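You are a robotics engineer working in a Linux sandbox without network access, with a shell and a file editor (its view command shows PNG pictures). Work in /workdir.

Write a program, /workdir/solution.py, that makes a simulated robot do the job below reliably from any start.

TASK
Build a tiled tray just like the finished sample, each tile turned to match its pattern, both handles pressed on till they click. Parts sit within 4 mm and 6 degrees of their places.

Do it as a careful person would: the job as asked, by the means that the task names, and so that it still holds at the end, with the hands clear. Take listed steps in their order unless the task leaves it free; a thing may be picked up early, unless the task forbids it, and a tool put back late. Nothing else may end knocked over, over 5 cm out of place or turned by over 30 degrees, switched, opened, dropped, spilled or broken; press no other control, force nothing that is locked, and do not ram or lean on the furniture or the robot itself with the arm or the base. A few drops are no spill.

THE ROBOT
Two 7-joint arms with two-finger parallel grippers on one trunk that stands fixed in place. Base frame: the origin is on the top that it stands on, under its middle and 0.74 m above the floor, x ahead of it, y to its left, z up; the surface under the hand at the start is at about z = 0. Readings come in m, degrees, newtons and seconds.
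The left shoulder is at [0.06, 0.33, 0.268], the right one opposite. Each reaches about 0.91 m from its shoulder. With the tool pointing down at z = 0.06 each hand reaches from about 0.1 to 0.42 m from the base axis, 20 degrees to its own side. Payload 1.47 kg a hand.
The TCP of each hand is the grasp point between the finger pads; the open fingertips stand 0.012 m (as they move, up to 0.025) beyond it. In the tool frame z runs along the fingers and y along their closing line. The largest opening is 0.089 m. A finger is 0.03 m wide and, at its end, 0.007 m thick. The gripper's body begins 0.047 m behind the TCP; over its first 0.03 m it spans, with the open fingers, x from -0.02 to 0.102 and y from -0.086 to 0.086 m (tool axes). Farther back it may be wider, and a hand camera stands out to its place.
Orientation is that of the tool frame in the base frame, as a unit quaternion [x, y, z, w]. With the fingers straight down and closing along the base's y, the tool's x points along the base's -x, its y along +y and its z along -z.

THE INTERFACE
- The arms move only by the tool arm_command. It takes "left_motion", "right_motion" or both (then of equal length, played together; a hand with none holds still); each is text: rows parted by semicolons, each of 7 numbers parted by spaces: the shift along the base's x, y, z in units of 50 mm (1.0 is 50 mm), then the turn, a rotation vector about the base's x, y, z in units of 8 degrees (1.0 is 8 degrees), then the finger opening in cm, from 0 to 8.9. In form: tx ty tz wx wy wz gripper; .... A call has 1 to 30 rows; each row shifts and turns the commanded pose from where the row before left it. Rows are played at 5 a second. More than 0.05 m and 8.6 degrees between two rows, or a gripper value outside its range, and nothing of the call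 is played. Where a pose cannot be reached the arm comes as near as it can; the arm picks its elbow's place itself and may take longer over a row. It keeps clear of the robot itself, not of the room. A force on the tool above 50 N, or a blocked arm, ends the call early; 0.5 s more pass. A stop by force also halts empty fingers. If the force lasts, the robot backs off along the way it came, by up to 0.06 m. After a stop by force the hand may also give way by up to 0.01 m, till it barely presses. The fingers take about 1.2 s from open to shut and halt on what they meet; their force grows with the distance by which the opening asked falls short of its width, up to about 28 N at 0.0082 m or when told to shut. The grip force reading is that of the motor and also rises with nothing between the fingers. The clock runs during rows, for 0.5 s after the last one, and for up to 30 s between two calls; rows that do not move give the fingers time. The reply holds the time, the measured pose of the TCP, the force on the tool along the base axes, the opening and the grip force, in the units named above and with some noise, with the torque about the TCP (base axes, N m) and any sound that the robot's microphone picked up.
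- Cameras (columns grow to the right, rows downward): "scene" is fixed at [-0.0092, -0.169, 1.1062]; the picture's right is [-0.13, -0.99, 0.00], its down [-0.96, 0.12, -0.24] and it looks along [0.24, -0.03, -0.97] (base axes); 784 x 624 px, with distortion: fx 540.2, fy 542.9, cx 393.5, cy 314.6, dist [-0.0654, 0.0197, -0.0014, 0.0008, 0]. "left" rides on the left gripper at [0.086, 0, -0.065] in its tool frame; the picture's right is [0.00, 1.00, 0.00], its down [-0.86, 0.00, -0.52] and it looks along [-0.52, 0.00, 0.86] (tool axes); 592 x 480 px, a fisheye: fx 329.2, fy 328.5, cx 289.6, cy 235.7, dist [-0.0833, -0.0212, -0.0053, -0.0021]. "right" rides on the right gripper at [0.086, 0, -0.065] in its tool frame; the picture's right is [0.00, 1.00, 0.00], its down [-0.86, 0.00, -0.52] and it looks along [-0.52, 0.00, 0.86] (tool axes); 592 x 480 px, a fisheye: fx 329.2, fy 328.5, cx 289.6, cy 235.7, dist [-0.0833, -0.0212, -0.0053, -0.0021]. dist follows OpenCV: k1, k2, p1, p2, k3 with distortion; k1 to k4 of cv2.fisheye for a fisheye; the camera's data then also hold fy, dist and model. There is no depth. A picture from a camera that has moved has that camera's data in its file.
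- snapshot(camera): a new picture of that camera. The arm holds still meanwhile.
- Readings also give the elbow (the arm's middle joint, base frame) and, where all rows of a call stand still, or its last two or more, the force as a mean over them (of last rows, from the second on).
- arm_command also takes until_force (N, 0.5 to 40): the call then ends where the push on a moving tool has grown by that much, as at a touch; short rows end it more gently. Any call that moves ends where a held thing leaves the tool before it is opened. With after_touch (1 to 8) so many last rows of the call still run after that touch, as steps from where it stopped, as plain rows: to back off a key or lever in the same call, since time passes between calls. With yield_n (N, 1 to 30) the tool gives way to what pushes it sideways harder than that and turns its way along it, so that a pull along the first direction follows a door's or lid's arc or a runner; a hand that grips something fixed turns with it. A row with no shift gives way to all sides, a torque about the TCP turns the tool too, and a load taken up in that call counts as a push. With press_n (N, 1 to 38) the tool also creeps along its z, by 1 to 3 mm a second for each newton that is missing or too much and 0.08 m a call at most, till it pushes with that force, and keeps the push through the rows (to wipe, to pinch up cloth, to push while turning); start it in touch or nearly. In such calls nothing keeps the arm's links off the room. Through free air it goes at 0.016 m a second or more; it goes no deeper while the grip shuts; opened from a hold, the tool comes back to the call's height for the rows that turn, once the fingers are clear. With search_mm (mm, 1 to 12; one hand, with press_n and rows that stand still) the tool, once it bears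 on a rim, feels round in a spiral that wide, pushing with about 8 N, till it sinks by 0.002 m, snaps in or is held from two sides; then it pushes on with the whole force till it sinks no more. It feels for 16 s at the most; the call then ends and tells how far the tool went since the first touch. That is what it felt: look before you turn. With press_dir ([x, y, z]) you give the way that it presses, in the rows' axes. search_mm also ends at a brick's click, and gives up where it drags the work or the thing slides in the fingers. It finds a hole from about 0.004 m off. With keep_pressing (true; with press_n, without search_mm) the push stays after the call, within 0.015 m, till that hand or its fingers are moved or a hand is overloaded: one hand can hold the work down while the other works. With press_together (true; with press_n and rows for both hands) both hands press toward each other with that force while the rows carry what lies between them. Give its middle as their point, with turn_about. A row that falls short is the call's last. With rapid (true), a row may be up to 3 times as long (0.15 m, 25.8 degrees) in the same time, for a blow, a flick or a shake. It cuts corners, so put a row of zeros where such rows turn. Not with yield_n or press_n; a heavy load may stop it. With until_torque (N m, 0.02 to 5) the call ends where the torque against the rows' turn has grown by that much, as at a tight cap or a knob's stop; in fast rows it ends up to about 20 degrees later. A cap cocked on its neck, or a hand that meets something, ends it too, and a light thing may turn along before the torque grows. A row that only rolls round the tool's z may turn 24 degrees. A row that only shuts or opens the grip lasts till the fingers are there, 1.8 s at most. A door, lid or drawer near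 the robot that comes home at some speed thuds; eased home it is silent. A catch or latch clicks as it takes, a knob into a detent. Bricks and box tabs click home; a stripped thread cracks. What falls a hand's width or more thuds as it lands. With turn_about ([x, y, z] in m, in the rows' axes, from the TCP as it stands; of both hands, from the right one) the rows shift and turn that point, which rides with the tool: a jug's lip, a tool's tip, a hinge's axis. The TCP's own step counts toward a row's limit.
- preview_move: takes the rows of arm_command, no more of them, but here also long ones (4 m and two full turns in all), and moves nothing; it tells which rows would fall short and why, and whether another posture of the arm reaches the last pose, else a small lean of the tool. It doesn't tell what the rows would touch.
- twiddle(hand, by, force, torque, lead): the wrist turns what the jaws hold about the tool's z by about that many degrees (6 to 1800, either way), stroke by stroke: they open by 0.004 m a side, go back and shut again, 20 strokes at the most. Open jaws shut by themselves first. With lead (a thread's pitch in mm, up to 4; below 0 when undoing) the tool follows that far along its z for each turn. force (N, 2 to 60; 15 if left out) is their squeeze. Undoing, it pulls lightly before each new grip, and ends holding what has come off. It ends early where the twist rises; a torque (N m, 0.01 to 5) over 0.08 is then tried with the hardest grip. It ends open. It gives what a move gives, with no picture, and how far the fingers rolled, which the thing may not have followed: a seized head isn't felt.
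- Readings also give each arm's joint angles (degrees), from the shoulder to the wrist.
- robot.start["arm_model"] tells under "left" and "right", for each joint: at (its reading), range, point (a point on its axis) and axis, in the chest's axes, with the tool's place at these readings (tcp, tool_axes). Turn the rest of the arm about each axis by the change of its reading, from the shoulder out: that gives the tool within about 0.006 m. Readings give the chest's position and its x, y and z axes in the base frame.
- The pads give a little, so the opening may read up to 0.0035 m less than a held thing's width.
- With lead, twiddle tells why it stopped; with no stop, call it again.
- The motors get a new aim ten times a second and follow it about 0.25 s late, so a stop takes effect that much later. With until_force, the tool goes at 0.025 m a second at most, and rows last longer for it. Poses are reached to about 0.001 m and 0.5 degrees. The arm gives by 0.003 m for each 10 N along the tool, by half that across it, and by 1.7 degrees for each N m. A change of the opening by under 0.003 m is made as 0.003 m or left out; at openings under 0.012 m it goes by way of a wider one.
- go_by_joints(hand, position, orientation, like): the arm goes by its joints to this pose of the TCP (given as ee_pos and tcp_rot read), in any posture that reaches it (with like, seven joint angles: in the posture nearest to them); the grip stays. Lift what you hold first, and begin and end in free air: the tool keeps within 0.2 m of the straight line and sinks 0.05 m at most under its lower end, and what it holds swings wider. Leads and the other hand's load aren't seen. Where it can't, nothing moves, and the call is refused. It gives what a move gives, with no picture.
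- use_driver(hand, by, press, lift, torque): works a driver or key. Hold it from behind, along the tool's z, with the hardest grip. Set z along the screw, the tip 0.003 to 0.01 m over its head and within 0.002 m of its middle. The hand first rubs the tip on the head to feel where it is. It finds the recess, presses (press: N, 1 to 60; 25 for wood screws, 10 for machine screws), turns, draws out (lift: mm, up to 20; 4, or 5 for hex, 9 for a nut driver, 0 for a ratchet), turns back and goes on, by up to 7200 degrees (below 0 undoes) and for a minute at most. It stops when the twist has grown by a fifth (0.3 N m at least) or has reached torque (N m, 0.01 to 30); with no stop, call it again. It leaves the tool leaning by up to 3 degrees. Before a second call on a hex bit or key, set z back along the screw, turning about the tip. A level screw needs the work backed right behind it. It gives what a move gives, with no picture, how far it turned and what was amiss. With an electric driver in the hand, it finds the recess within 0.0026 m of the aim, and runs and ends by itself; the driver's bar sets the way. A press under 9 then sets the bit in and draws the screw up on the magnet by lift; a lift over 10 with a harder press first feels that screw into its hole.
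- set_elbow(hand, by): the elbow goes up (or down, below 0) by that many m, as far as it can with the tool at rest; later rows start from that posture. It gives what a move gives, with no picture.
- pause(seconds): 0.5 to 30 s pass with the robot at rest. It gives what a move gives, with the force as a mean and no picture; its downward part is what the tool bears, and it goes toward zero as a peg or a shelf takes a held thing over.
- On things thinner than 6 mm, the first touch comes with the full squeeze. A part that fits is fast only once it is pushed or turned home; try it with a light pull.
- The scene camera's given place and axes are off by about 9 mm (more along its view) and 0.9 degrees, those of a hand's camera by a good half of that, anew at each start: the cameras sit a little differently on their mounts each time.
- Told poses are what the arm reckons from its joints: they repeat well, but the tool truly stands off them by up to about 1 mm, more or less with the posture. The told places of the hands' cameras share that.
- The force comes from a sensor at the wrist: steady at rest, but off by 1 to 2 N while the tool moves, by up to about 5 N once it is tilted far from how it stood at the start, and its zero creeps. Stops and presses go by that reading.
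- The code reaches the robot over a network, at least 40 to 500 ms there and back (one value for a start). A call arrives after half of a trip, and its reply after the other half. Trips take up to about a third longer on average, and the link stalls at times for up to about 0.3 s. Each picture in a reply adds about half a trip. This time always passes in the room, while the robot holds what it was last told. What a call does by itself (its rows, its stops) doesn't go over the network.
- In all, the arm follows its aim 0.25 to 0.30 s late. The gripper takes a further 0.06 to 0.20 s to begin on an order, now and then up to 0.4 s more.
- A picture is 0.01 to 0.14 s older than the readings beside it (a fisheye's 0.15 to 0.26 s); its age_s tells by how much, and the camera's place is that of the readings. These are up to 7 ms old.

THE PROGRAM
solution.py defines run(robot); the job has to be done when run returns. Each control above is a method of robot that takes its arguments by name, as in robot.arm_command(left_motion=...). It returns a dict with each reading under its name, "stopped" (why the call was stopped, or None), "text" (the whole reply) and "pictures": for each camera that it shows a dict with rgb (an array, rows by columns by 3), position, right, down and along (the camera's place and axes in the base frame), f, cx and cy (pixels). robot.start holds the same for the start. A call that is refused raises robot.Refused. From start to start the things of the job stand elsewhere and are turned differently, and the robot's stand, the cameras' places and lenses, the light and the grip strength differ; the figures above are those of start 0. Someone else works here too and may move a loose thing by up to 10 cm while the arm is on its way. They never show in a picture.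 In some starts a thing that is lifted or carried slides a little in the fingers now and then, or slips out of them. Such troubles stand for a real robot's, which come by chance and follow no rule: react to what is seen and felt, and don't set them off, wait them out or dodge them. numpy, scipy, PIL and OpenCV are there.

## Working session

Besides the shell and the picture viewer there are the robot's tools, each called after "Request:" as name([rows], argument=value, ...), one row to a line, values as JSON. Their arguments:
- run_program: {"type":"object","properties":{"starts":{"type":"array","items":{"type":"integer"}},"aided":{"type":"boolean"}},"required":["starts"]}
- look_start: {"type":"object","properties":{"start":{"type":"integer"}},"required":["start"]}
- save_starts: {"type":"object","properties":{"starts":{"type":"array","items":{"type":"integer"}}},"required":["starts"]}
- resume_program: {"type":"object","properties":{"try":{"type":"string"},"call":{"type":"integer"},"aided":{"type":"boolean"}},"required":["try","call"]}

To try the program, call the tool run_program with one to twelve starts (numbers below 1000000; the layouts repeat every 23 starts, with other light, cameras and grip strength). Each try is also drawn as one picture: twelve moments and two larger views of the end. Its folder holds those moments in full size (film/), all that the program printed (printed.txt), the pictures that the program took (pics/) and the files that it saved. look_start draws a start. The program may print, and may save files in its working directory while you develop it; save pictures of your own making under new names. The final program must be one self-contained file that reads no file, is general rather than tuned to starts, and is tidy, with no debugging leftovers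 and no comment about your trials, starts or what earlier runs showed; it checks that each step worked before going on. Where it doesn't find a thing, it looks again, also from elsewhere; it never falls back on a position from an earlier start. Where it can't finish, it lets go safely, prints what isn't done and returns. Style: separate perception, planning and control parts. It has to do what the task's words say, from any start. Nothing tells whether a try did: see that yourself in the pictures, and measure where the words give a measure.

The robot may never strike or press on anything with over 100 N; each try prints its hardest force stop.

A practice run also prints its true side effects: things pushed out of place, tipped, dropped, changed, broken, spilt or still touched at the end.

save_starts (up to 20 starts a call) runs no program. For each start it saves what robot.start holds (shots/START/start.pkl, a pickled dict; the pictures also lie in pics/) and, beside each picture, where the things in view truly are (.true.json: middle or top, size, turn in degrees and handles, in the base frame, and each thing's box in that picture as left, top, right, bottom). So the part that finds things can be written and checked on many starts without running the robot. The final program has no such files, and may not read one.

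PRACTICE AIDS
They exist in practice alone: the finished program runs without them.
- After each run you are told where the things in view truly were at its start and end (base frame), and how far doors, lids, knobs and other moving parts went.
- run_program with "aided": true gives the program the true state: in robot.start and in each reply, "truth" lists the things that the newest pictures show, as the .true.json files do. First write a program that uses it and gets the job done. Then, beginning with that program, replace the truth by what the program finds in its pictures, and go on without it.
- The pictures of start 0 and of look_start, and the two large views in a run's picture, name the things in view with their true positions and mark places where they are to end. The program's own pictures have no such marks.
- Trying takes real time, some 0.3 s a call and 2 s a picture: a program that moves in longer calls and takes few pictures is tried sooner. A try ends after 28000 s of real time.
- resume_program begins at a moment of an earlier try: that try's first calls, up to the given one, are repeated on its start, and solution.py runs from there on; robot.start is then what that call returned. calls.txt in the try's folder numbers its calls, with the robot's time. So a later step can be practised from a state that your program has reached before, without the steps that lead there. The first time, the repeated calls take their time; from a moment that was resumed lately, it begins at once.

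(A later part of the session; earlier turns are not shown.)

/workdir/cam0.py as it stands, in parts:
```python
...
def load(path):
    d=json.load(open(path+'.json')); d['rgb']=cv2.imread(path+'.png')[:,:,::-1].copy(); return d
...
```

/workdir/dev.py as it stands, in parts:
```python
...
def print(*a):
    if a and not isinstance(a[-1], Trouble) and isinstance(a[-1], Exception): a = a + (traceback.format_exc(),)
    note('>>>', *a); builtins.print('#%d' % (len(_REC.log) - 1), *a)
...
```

View /workdir/view/a.jpg

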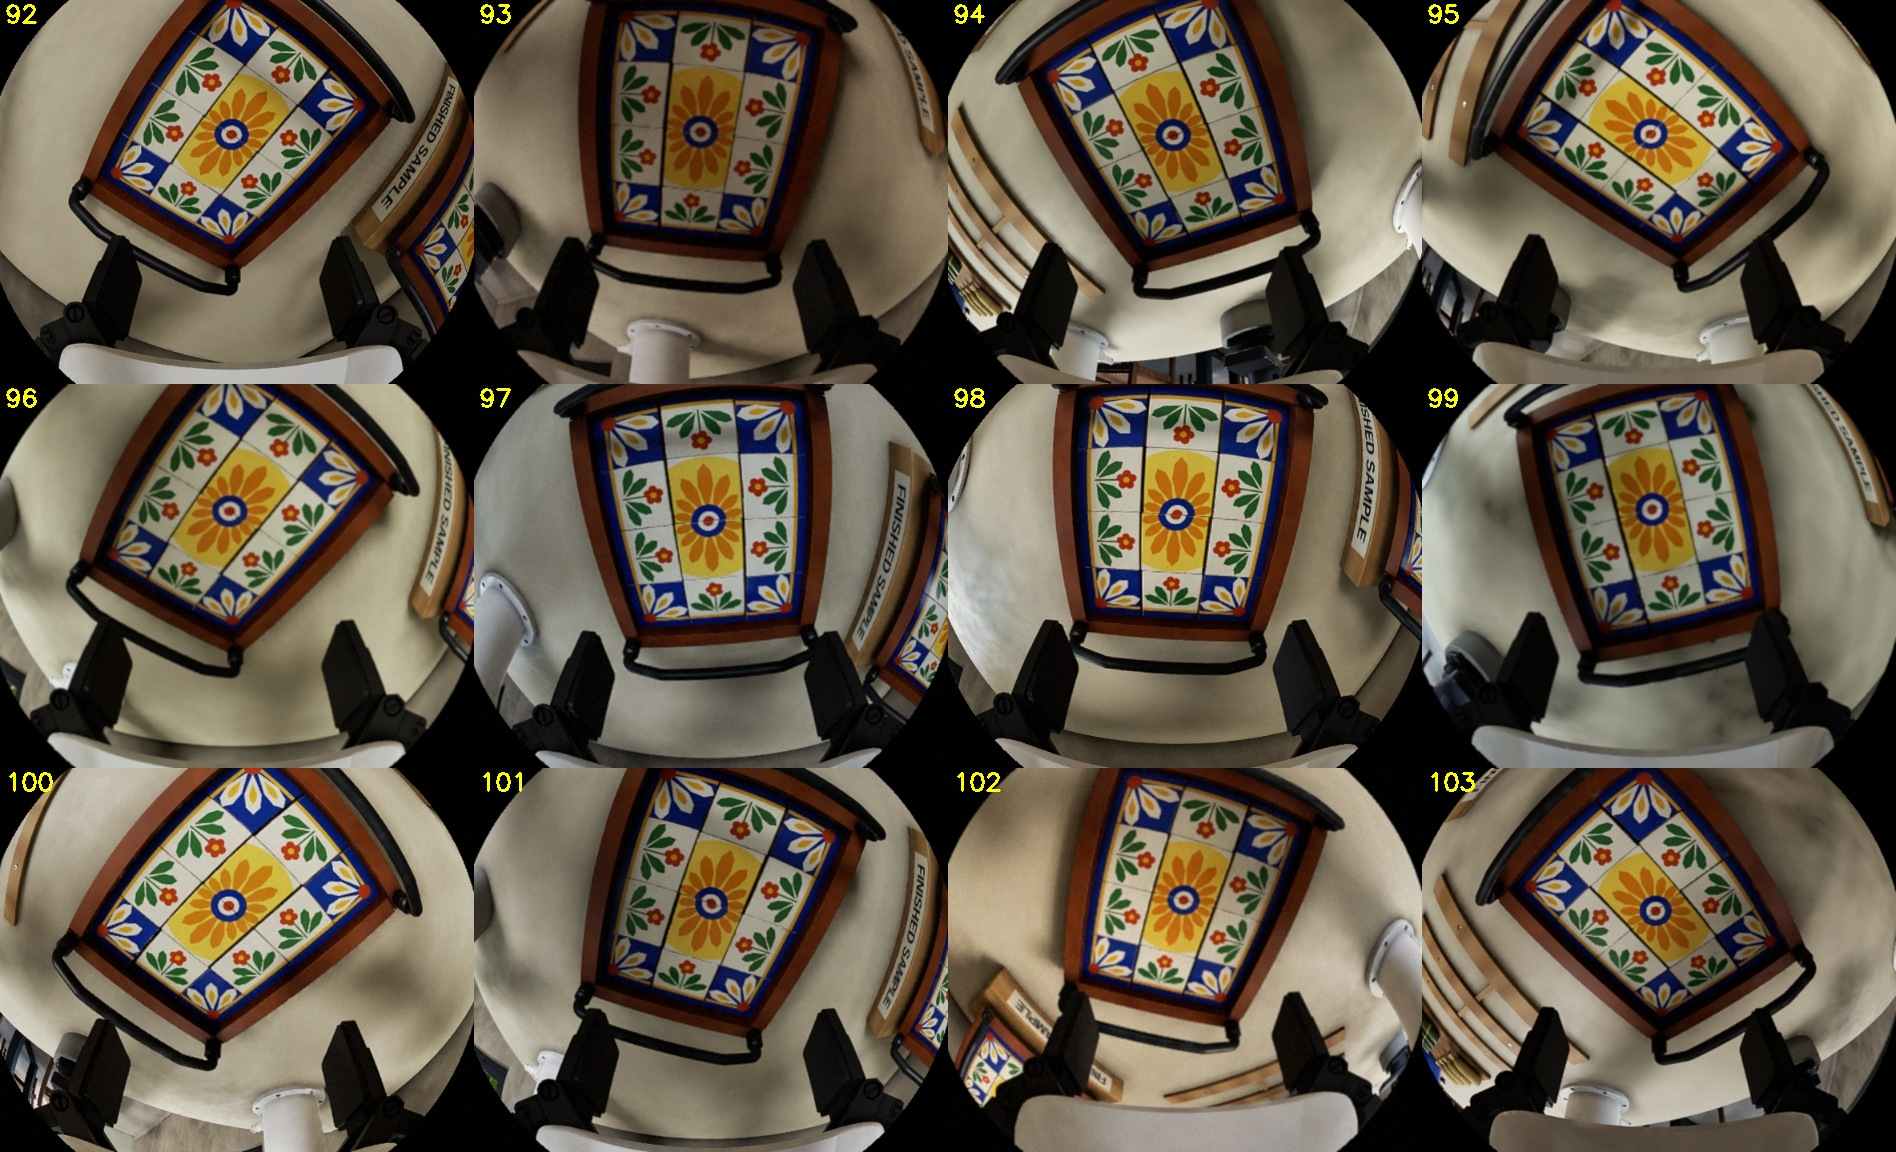

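```bash
cd /workdir; cat check27.py; echo ------; python3 check27.py; echo ------; ls; md5sum solution.py; wc -l solution.py
```

```text
import numpy as np, glob, os, cv2
# true end poses as reported by run 027 (mm, degrees): bottom, 12 tiles, long, short, long
D={
92:"356 -459 83;c 314 -379 -6;b 308 -428 84;b 346 -534 174;c 396 -539 174;b 410 -440 -96;f 353 -484 84;f 359 -434 -96;b 364 -385 -6;c 416 -390 -96;b 404 -490 -96;b 302 -478 84;c 297 -528 84;l 440 -469 -97;s 342 -568 -7;l 272 -450 -97",
93:"294 -57 -127;c 299 34 -37;b 250 -118 143;b 269 -6 53;c 291 -148 143;b 321 -108 -127;f 311 -38 -127;f 281 -78 53;b 340 3 -37;c 381 -29 -127;b 351 -68 -127;b 239 -46 53;c 208 -86 53;l 227 -6 53;s 228 -145 -37;l 362 -109 -127",
94:"307 -46 173;c 388 -4 -98;b 234 -37 82;b 275 -94 172;c 226 -88 82;b 289 9 -8;f 333 -49 172;f 283 -43 -8;b 382 -56 -98;c 375 -107 172;b 325 -101 172;b 338 2 -8;c 239 15 -8;l 317 38 -7;s 198 -32 83;l 296 -130 -7",
95:"297 -24 -100;c 335 -106 170;b 282 -97 170;b 250 10 80;c 233 -88 80;b 343 -57 -100;f 301 1 -100;f 293 -48 80;b 310 50 -10;c 361 42 -100;b 352 -7 -100;b 241 -39 80;c 259 59 -10;l 213 -9 80;s 316 84 170;l 380 -39 80",
96:"301 -31 -125;c 387 2 -125;b 259 -93 145;b 330 -80 -125;c 216 -63 55;b 273 20 55;f 286 -51 55;f 316 -10 -125;b 344 31 -35;c 301 -121 145;b 358 -39 -125;b 245 -21 55;c 302 60 -35;l 231 17 55;s 238 -121 -35;l 370 -80 55",
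97:"348 -214 -84;c 407 -285 -175;b 355 -289 -174;b 299 -244 96;c 305 -294 96;b 342 -139 6;f 346 -189 -84;f 350 -239 96;b 402 -235 -85;c 290 -145 5;b 294 -194 95;b 397 -185 -85;c 393 -136 -85;l 433 -206 -85;s 359 -324 6;l 264 -223 -84",
98:"352 -428 -94;c 306 -349 -4;b 401 -457 -94;b 302 -399 86;c 409 -357 -94;b 346 -502 176;f 349 -453 86;f 354 -403 -94;b 405 -407 -94;c 397 -507 176;b 358 -353 -4;b 298 -448 86;c 295 -498 86;l 436 -435 86;s 360 -318 175;l 267 -421 -94",
99:"287 42 -106;c 358 100 -106;b 267 -31 164;b 245 80 74;c 259 128 -16;b 330 4 -106;f 295 65 -106;f 281 17 74;b 344 52 -106;c 316 -44 164;b 309 113 -16;b 230 32 74;c 217 -16 74;l 205 65 74;s 256 -63 -16;l 368 18 74",
100:"304 -72 166;c 218 -103 76;b 376 -91 -104;b 315 -128 166;c 388 -40 -104;b 340 -28 -14;f 279 -65 -14;f 327 -78 166;b 230 -54 76;c 243 -3 -14;b 292 -15 -14;b 266 -116 166;c 363 -140 166;l 324 10 -14;s 197 -45 76;l 282 -154 -14",
101:"310 -29 -109;c 334 -117 161;b 286 -100 161;b 270 12 71;c 286 59 -19;b 351 -69 -109;f 318 -6 -109;f 303 -53 71;b 334 41 -19;c 384 25 -109;b 367 -22 -109;b 253 -36 71;c 237 -83 71;l 230 -2 -109;s 347 74 -19;l 391 -57 -109",
102:"288 -536 -136;c 306 -447 -46;b 235 -589 134;b 234 -517 44;c 271 -625 134;b 343 -555 -136;f 307 -519 -136;f 271 -553 44;b 270 -482 44;c 379 -521 -136;b 342 -484 -46;b 307 -590 -136;c 198 -552 44;l 348 -597 -136;s 367 -461 -46;l 229 -476 44",
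103:"308 62 9;c 225 100 10;b 381 75 -80;b 292 7 -170;c 373 125 -80;b 324 117 10;f 283 57 10;f 332 66 -170;b 274 108 10;c 243 -1 100;b 233 50 100;b 342 16 -170;c 392 24 -170;l 295 146 9;s 200 43 99;l 322 -22 -171"}
ims=[]
for n,s in D.items():
    rows=s.split(';'); x,y,a=map(float,rows[0].split()); c,si=np.cos(np.radians(a)),np.sin(np.radians(a)); worst=[0,0]; used=set()
    for r in rows[1:]:
        k,px,py,pa=r.split(); u=c*(float(px)-x)+si*(float(py)-y); v=-si*(float(px)-x)+c*(float(py)-y); t=float(pa)-a; per=360
        if k in 'ls': g=(0,84.5*np.sign(v)) if k=='l' else (109.5*np.sign(u),0); want,per=(0 if k=='l' else 90),180
        else:
            col,row=np.floor(u/50.5)+.5,round(v/50.5); g=(col*50.5,row*50.5); used.add((col,row))
            kind='c' if row and abs(col)>1 else 'b' if row or abs(col)>1 else 'f'; assert kind==k,(n,r)
            want={'c':np.degrees(np.arctan2(row,np.sign(col)))-135,'b':np.degrees(np.arctan2(row,0 if row else col))-90,'f':0 if col<0 else 180}[k]
            if k=='c': want+=90
        worst=np.maximum(worst,(np.hypot(u-g[0],v-g[1]),abs((t-want+per/2)%per-per/2)))
    print(n,'slots',len(used),'worst %.1f mm %.0f deg'%tuple(worst))
    fs=sorted(glob.glob(f'runs/027_start{n}/pics/*_right.png'),key=lambda f:int(os.path.basename(f).split('_')[0]))
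    im=cv2.resize(cv2.imread(fs[-1]),(474,384)); cv2.putText(im,str(n),(5,22),0,.8,(0,255,255),2); ims.append(im)
cv2.imwrite('view/a.jpg',np.vstack([np.hstack(ims[i:i+4]) for i in range(0,12,4)]),[1,93])
------
92 slots 12 worst 1.7 mm 89 deg
93 slots 12 worst 2.4 mm 90 deg
94 slots 12 worst 2.2 mm 91 deg
95 slots 12 worst 2.4 mm 90 deg
96 slots 12 worst 2.3 mm 90 deg
97 slots 12 worst 3.8 mm 91 deg
98 slots 12 worst 2.5 mm 90 deg
99 slots 12 worst 2.1 mm 90 deg
100 slots 12 worst 2.4 mm 90 deg
101 slots 12 worst 2.0 mm 90 deg
102 slots 12 worst 2.4 mm 90 deg
103 slots 12 worst 2.3 mm 89 deg
------
__pycache__
build.sh
cal4.pkl
cam0.py
cams.pkl
check27.py
dev.py
dragdev.py
dropdev.py
e1.py
e10.py
e11.py
e12.py
e13.py
e2.py
e3.py
e4.py
e5.py
e6.py
e7.py
e8.py
e9.py
edit.py
exp1.py
exp2.py
flipdev.py
held
hl.py
k0.py
k1.py
k2.py
lay.py
ld.py
m2.py
m3.py
mkworld.py
mock.py
mockflip.py
mont.py
montage.py
newtile.py
o1.txt
o2.txt
pics
pins.py
pp.pkl
press.py
proto.py
replay.py
runs
sample.pkl
shots
sol_016.py
sol_018.py
sol_019.py
sol_021.py
sol_023.py
solution.py
src
src_008
src_009
src_014
src_016
src_018
src_019
src_020
src_021
src_023
src_024
src_026
start0
t1.py
t10.py
t100.py
t101.py
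t102.py
t103.py
t11.py
t12.py
t13.py
t14.py
t15.py
t16.py
t17.py
t18.py
t19.py
t2.py
t20.py
t21.py
t22.py
t23.py
t24.py
t25.py
t26.py
t27.py
t28.py
t29.py
t29b.py
t3.py
t30.py
t31.py
t32.py
t33.py
t34.py
t35.py
t36.py
t37.py
t38.py
t39.py
t4.py
t40.py
t41.py
t42.py
t43.py
t44.py
t45.py
t46.py
t47.py
t48.py
t49.py
t5.py
t50.py
t51.py
t52.py
t53.py
t54.py
t55.py
t56.py
t57.py
t58.py
t59.py
t6.py
t60.py
t61.py
t62.py
t63.py
t64.py
t65.py
t66.py
t67.py
t68.py
t69.py
t7.py
t70.py
t71.py
t72.py
t73.py
t74.py
t75.py
t76.py
t77.py
t78.py
t79.py
t8.py
t80.py
t81.py
t82.py
t83.py
t84.py
t85.py
t86.py
t87.py
t88.py
t89.py
t90.py
t91.py
t92.py
t93.py
t94.py
t95.py
t96.py
t97.py
t98.py
t99.py
tb.sh
trf.sh
view
worlds.pkl
x1.py
x2.py
x3.py
x4.py
x5.py
x6.py
x7.py
x8.py
xlib.py
f46641449b6fa9d1221899dc3b57e258  solution.py
2536 solution.py
```

```bash
cd /workdir; ls shots | head -30; f=$(ls shots/0/pics/*scene*.true.json shots/*/pics/*scene*.true.json 2>/dev/null | head -1); echo $f; python3 - "$f" <<'E'
import json,sys
d=json.load(open(sys.argv[1]))
items=d if isinstance(d,list) else next(v for v in d.values() if isinstance(v,list))
for it in items: print(json.dumps(it)[:260])
E
ls runs/027_start97 | head -20
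```

```text
0
1
10
11
12
13
14
15
16
17
18
19
2
20
21
22
3
4
5
6
7
8
9
shots/0/pics/000_scene.true.json
{"name": "tray bottom", "centre": [0.368, -0.434, 0.02], "size": [0.235, 0.185, 0.039], "yaw": 91.0, "tilt": 0, "foot_top_z": [0.0, 0.039], "box": [429, 198, 553, 299]}
{"name": "corner tile", "centre": [0.285, -0.052, 0.013], "size": [0.05, 0.05, 0.009], "yaw": -87.0, "tilt": 0, "foot_top_z": [0.008, 0.017], "box": [303, 296, 330, 323]}
{"name": "border tile", "centre": [0.203, -0.056, 0.013], "size": [0.05, 0.05, 0.009], "yaw": -1.0, "tilt": 0, "foot_top_z": [0.008, 0.017], "box": [309, 334, 336, 362]}
{"name": "border tile", "centre": [0.455, -0.052, 0.013], "size": [0.05, 0.05, 0.009], "yaw": -180.0, "tilt": 0, "foot_top_z": [0.008, 0.017], "box": [296, 220, 321, 246]}
{"name": "corner tile", "centre": [0.461, 0.029, 0.013], "size": [0.05, 0.05, 0.009], "yaw": -5.0, "tilt": 0, "foot_top_z": [0.008, 0.017], "box": [258, 224, 283, 248]}
{"name": "border tile", "centre": [0.366, 0.034, 0.013], "size": [0.05, 0.05, 0.009], "yaw": -93.0, "tilt": 0, "foot_top_z": [0.008, 0.017], "box": [260, 265, 285, 291]}
{"name": "flower tile", "centre": [0.285, -0.139, 0.013], "size": [0.05, 0.05, 0.009], "yaw": 0.0, "tilt": 0, "foot_top_z": [0.008, 0.017], "box": [345, 291, 371, 317]}
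{"name": "flower tile", "centre": [0.37, -0.052, 0.013], "size": [0.05, 0.05, 0.009], "yaw": 3.0, "tilt": 0, "foot_top_z": [0.008, 0.017], "box": [299, 257, 326, 285]}
{"name": "border tile", "centre": [0.205, 0.037, 0.013], "size": [0.05, 0.05, 0.009], "yaw": -88.0, "tilt": 0, "foot_top_z": [0.008, 0.017], "box": [263, 338, 291, 368]}
{"name": "corner tile", "centre": [0.282, 0.034, 0.013], "size": [0.05, 0.05, 0.009], "yaw": 3.0, "tilt": 0, "foot_top_z": [0.008, 0.017], "box": [262, 303, 290, 330]}
{"name": "border tile", "centre": [0.208, -0.135, 0.013], "size": [0.05, 0.05, 0.009], "yaw": 99.0, "tilt": 0, "foot_top_z": [0.008, 0.017], "box": [346, 325, 376, 356]}
{"name": "border tile", "centre": [0.461, -0.137, 0.013], "size": [0.05, 0.05, 0.009], "yaw": 179.0, "tilt": 0, "foot_top_z": [0.008, 0.017], "box": [335, 214, 360, 238]}
{"name": "corner tile", "centre": [0.367, -0.145, 0.013], "size": [0.05, 0.05, 0.009], "yaw": 3.0, "tilt": 0, "foot_top_z": [0.008, 0.017], "box": [343, 253, 370, 279]}
{"name": "long rail", "centre": [0.174, -0.343, 0.01], "size": [0.235, 0.016, 0.02], "yaw": -114.0, "tilt": 0, "foot_top_z": [0.0, 0.02], "box": [407, 324, 429, 338]}
{"name": "short rail", "centre": [0.32, -0.63, 0.01], "size": [0.185, 0.016, 0.02], "yaw": 0.0, "tilt": 0, "foot_top_z": [0.0, 0.02], "box": [571, 217, 598, 300]}
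{"name": "long rail", "centre": [0.242, -0.591, 0.01], "size": [0.235, 0.016, 0.02], "yaw": -3.0, "tilt": 0, "foot_top_z": [0.0, 0.02], "box": [560, 243, 587, 351]}
calls.txt
film
film.png
pics
printed.txt
solution.py
```

View /workdir/view/a.jpg

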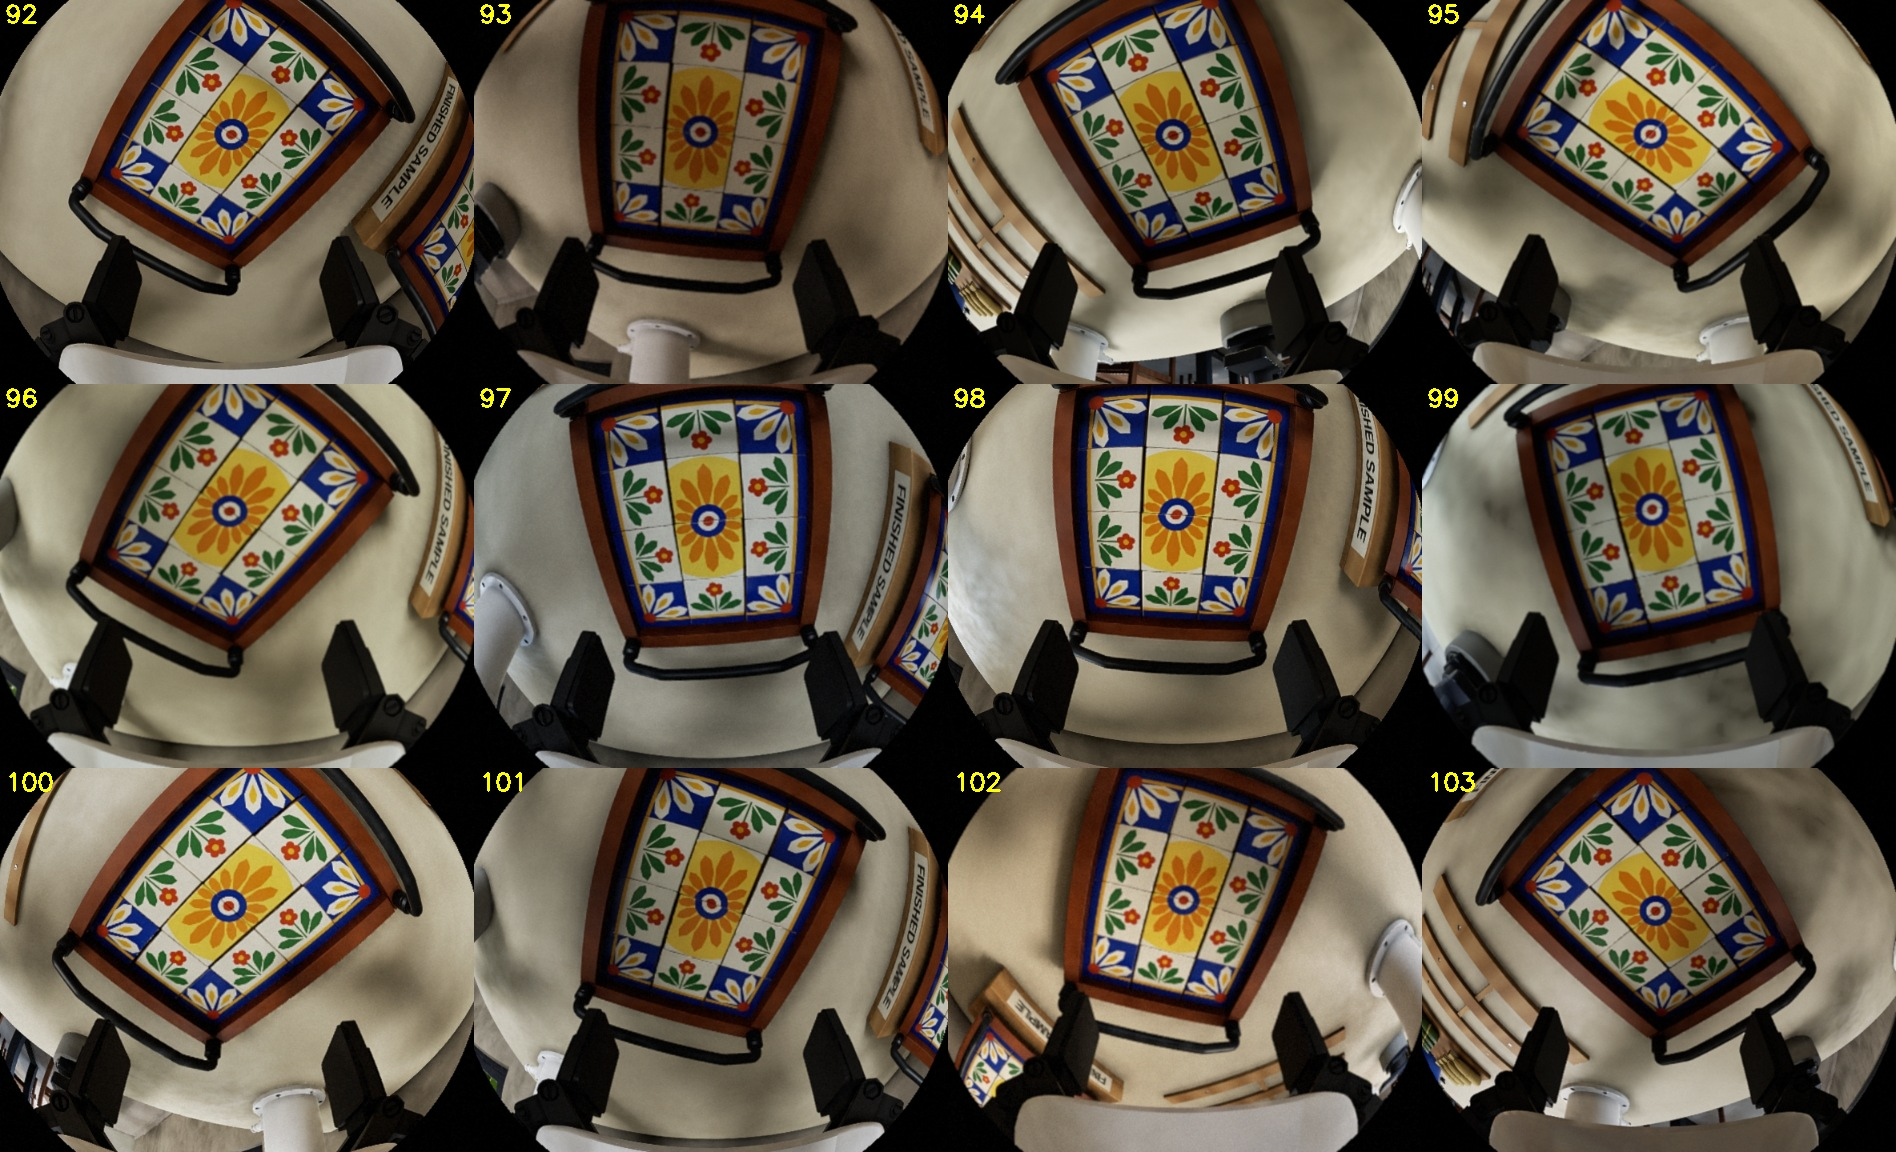

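```bash
cd /workdir; sed -e "/if k=='c': want+=90/d" -e "/^    fs=sorted/d" -e "/^    im=cv2/d" -e "/^cv2.imwrite/d" check27.py > check27b.py
python3 - <<'E'
s=open('/workdir/check27b.py').read()
s=s.replace("        worst=np.maximum(","        K.setdefault(k,[]).append((t-want+per/2)%per-per/2)\n        worst=np.maximum(").replace("ims=[]","K={}")
s+="\nfor k,v in K.items(): print(k,len(v),'angle error from %.0f to %.0f deg'%(min(v),max(v)))\n"
exec(s)
E
cmp solution.py runs/027_start97/solution.py && echo same-as-run
python3 - <<'E'
import cv2,numpy as np,glob,os
out=[]
for n in (92,97):
    fs=sorted(glob.glob(f'/workdir/runs/027_start{n}/film/*'))
    print(n,[os.path.basename(f) for f in fs][-4:])
E
```

```text
92 slots 12 worst 1.7 mm 1 deg
93 slots 12 worst 2.4 mm 0 deg
94 slots 12 worst 2.2 mm 1 deg
95 slots 12 worst 2.4 mm 0 deg
96 slots 12 worst 2.3 mm 0 deg
97 slots 12 worst 3.8 mm 1 deg
98 slots 12 worst 2.5 mm 1 deg
99 slots 12 worst 2.1 mm 0 deg
100 slots 12 worst 2.4 mm 0 deg
101 slots 12 worst 2.0 mm 0 deg
102 slots 12 worst 2.4 mm 0 deg
103 slots 12 worst 2.3 mm 1 deg
c 48 angle error from -1 to 1 deg
b 72 angle error from -1 to 1 deg
f 24 angle error from -1 to 1 deg
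l 24 angle error from -1 to 0 deg
s 12 angle error from -1 to 0 deg
same-as-run
92 ['08_522s.png', '09_644s.png', '10_835s.png', '11_926s.png']
97 ['08_1380s.png', '09_1614s.png', '10_1989s.png', '11_2240s.png']
```

View /workdir/runs/027_start97/film.png

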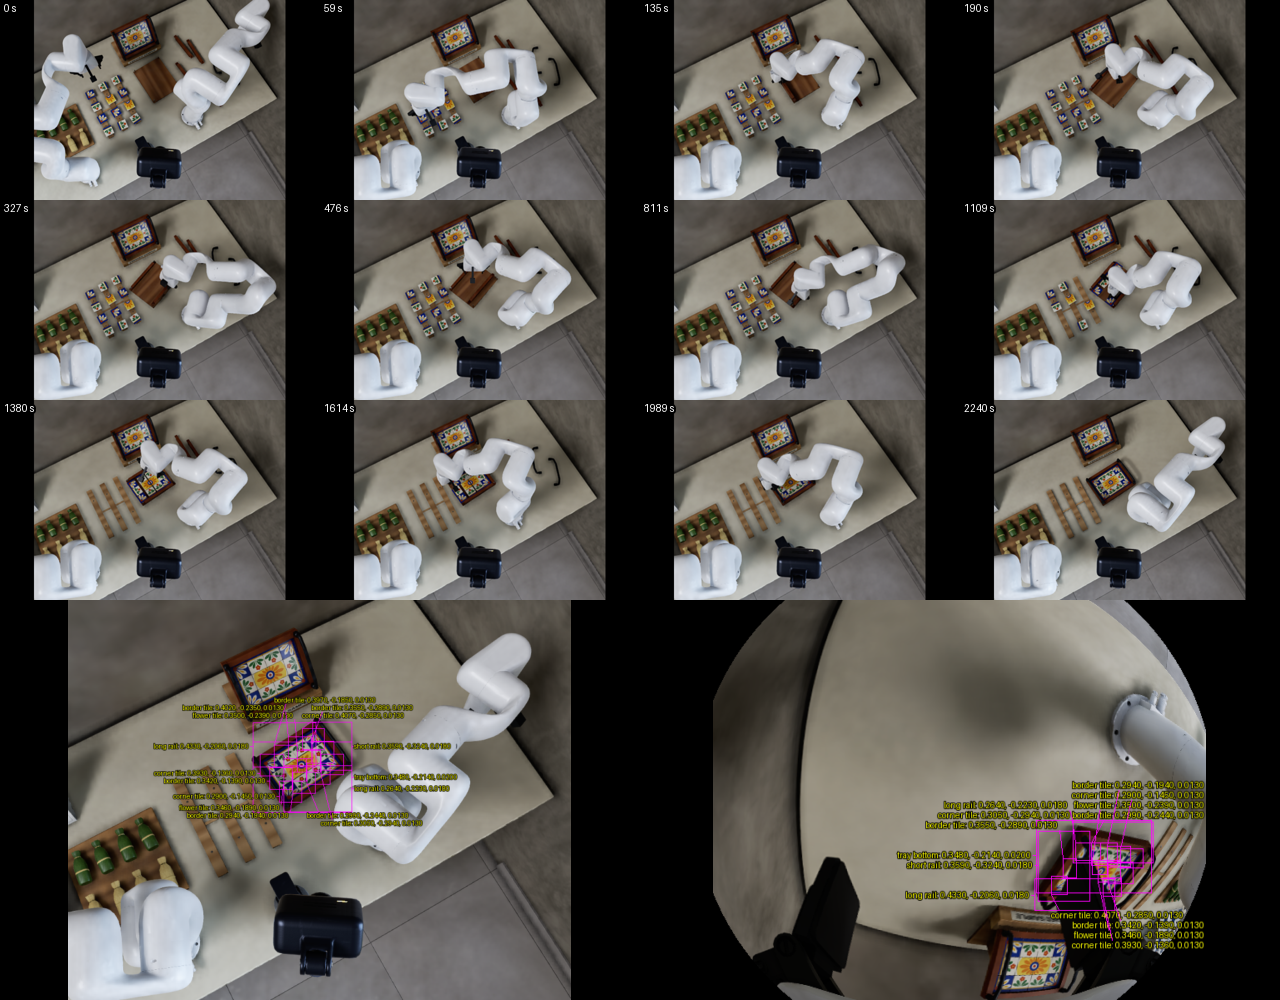

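```bash
cd /workdir; python3 - <<'E'
import cv2
im=cv2.imread('runs/027_start97/film/11_2240s.png'); h,w=im.shape[:2]; print(w,h)
c=im[int(.04*h):int(.56*h),int(.28*w):int(.60*w)]
cv2.imwrite('view/cmp.png',cv2.resize(c,None,fx=1000/c.shape[0],fy=1000/c.shape[0],interpolation=cv2.INTER_CUBIC))
E
```

```text
640 400
```

View /workdir/view/cmp.png

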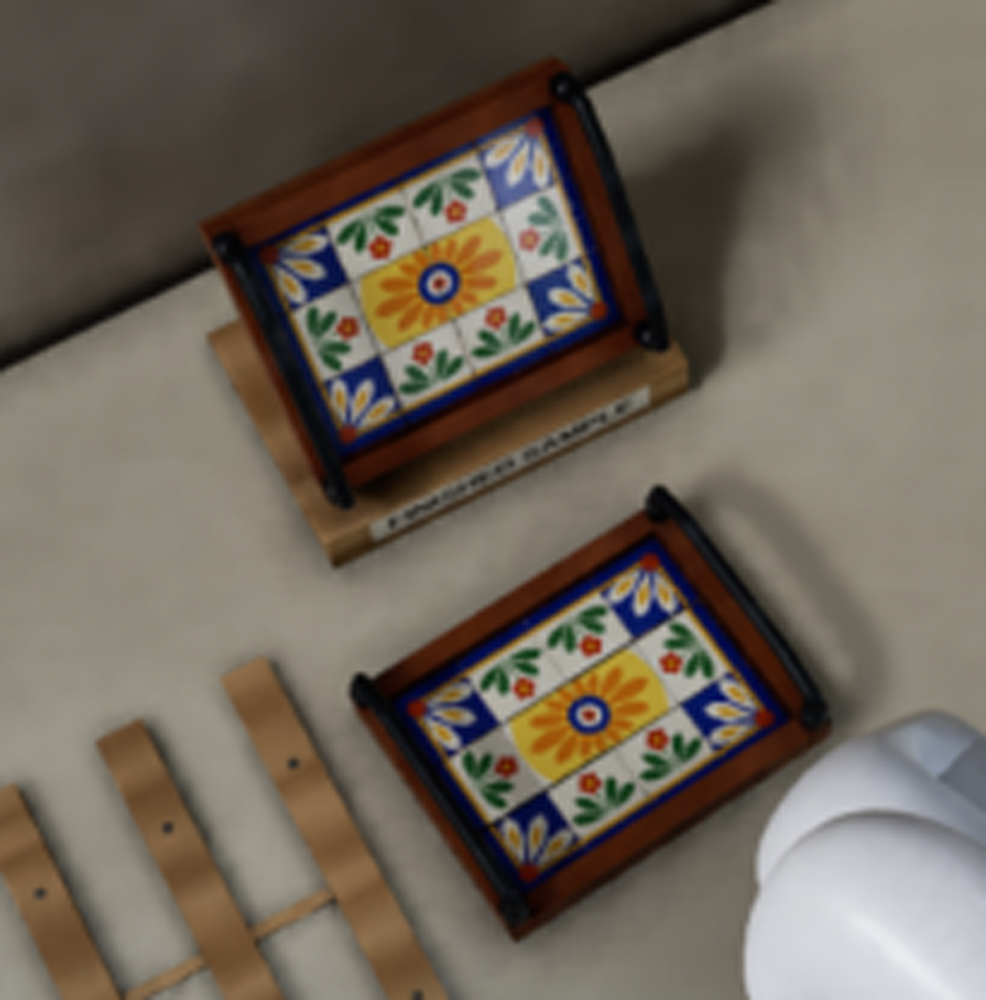

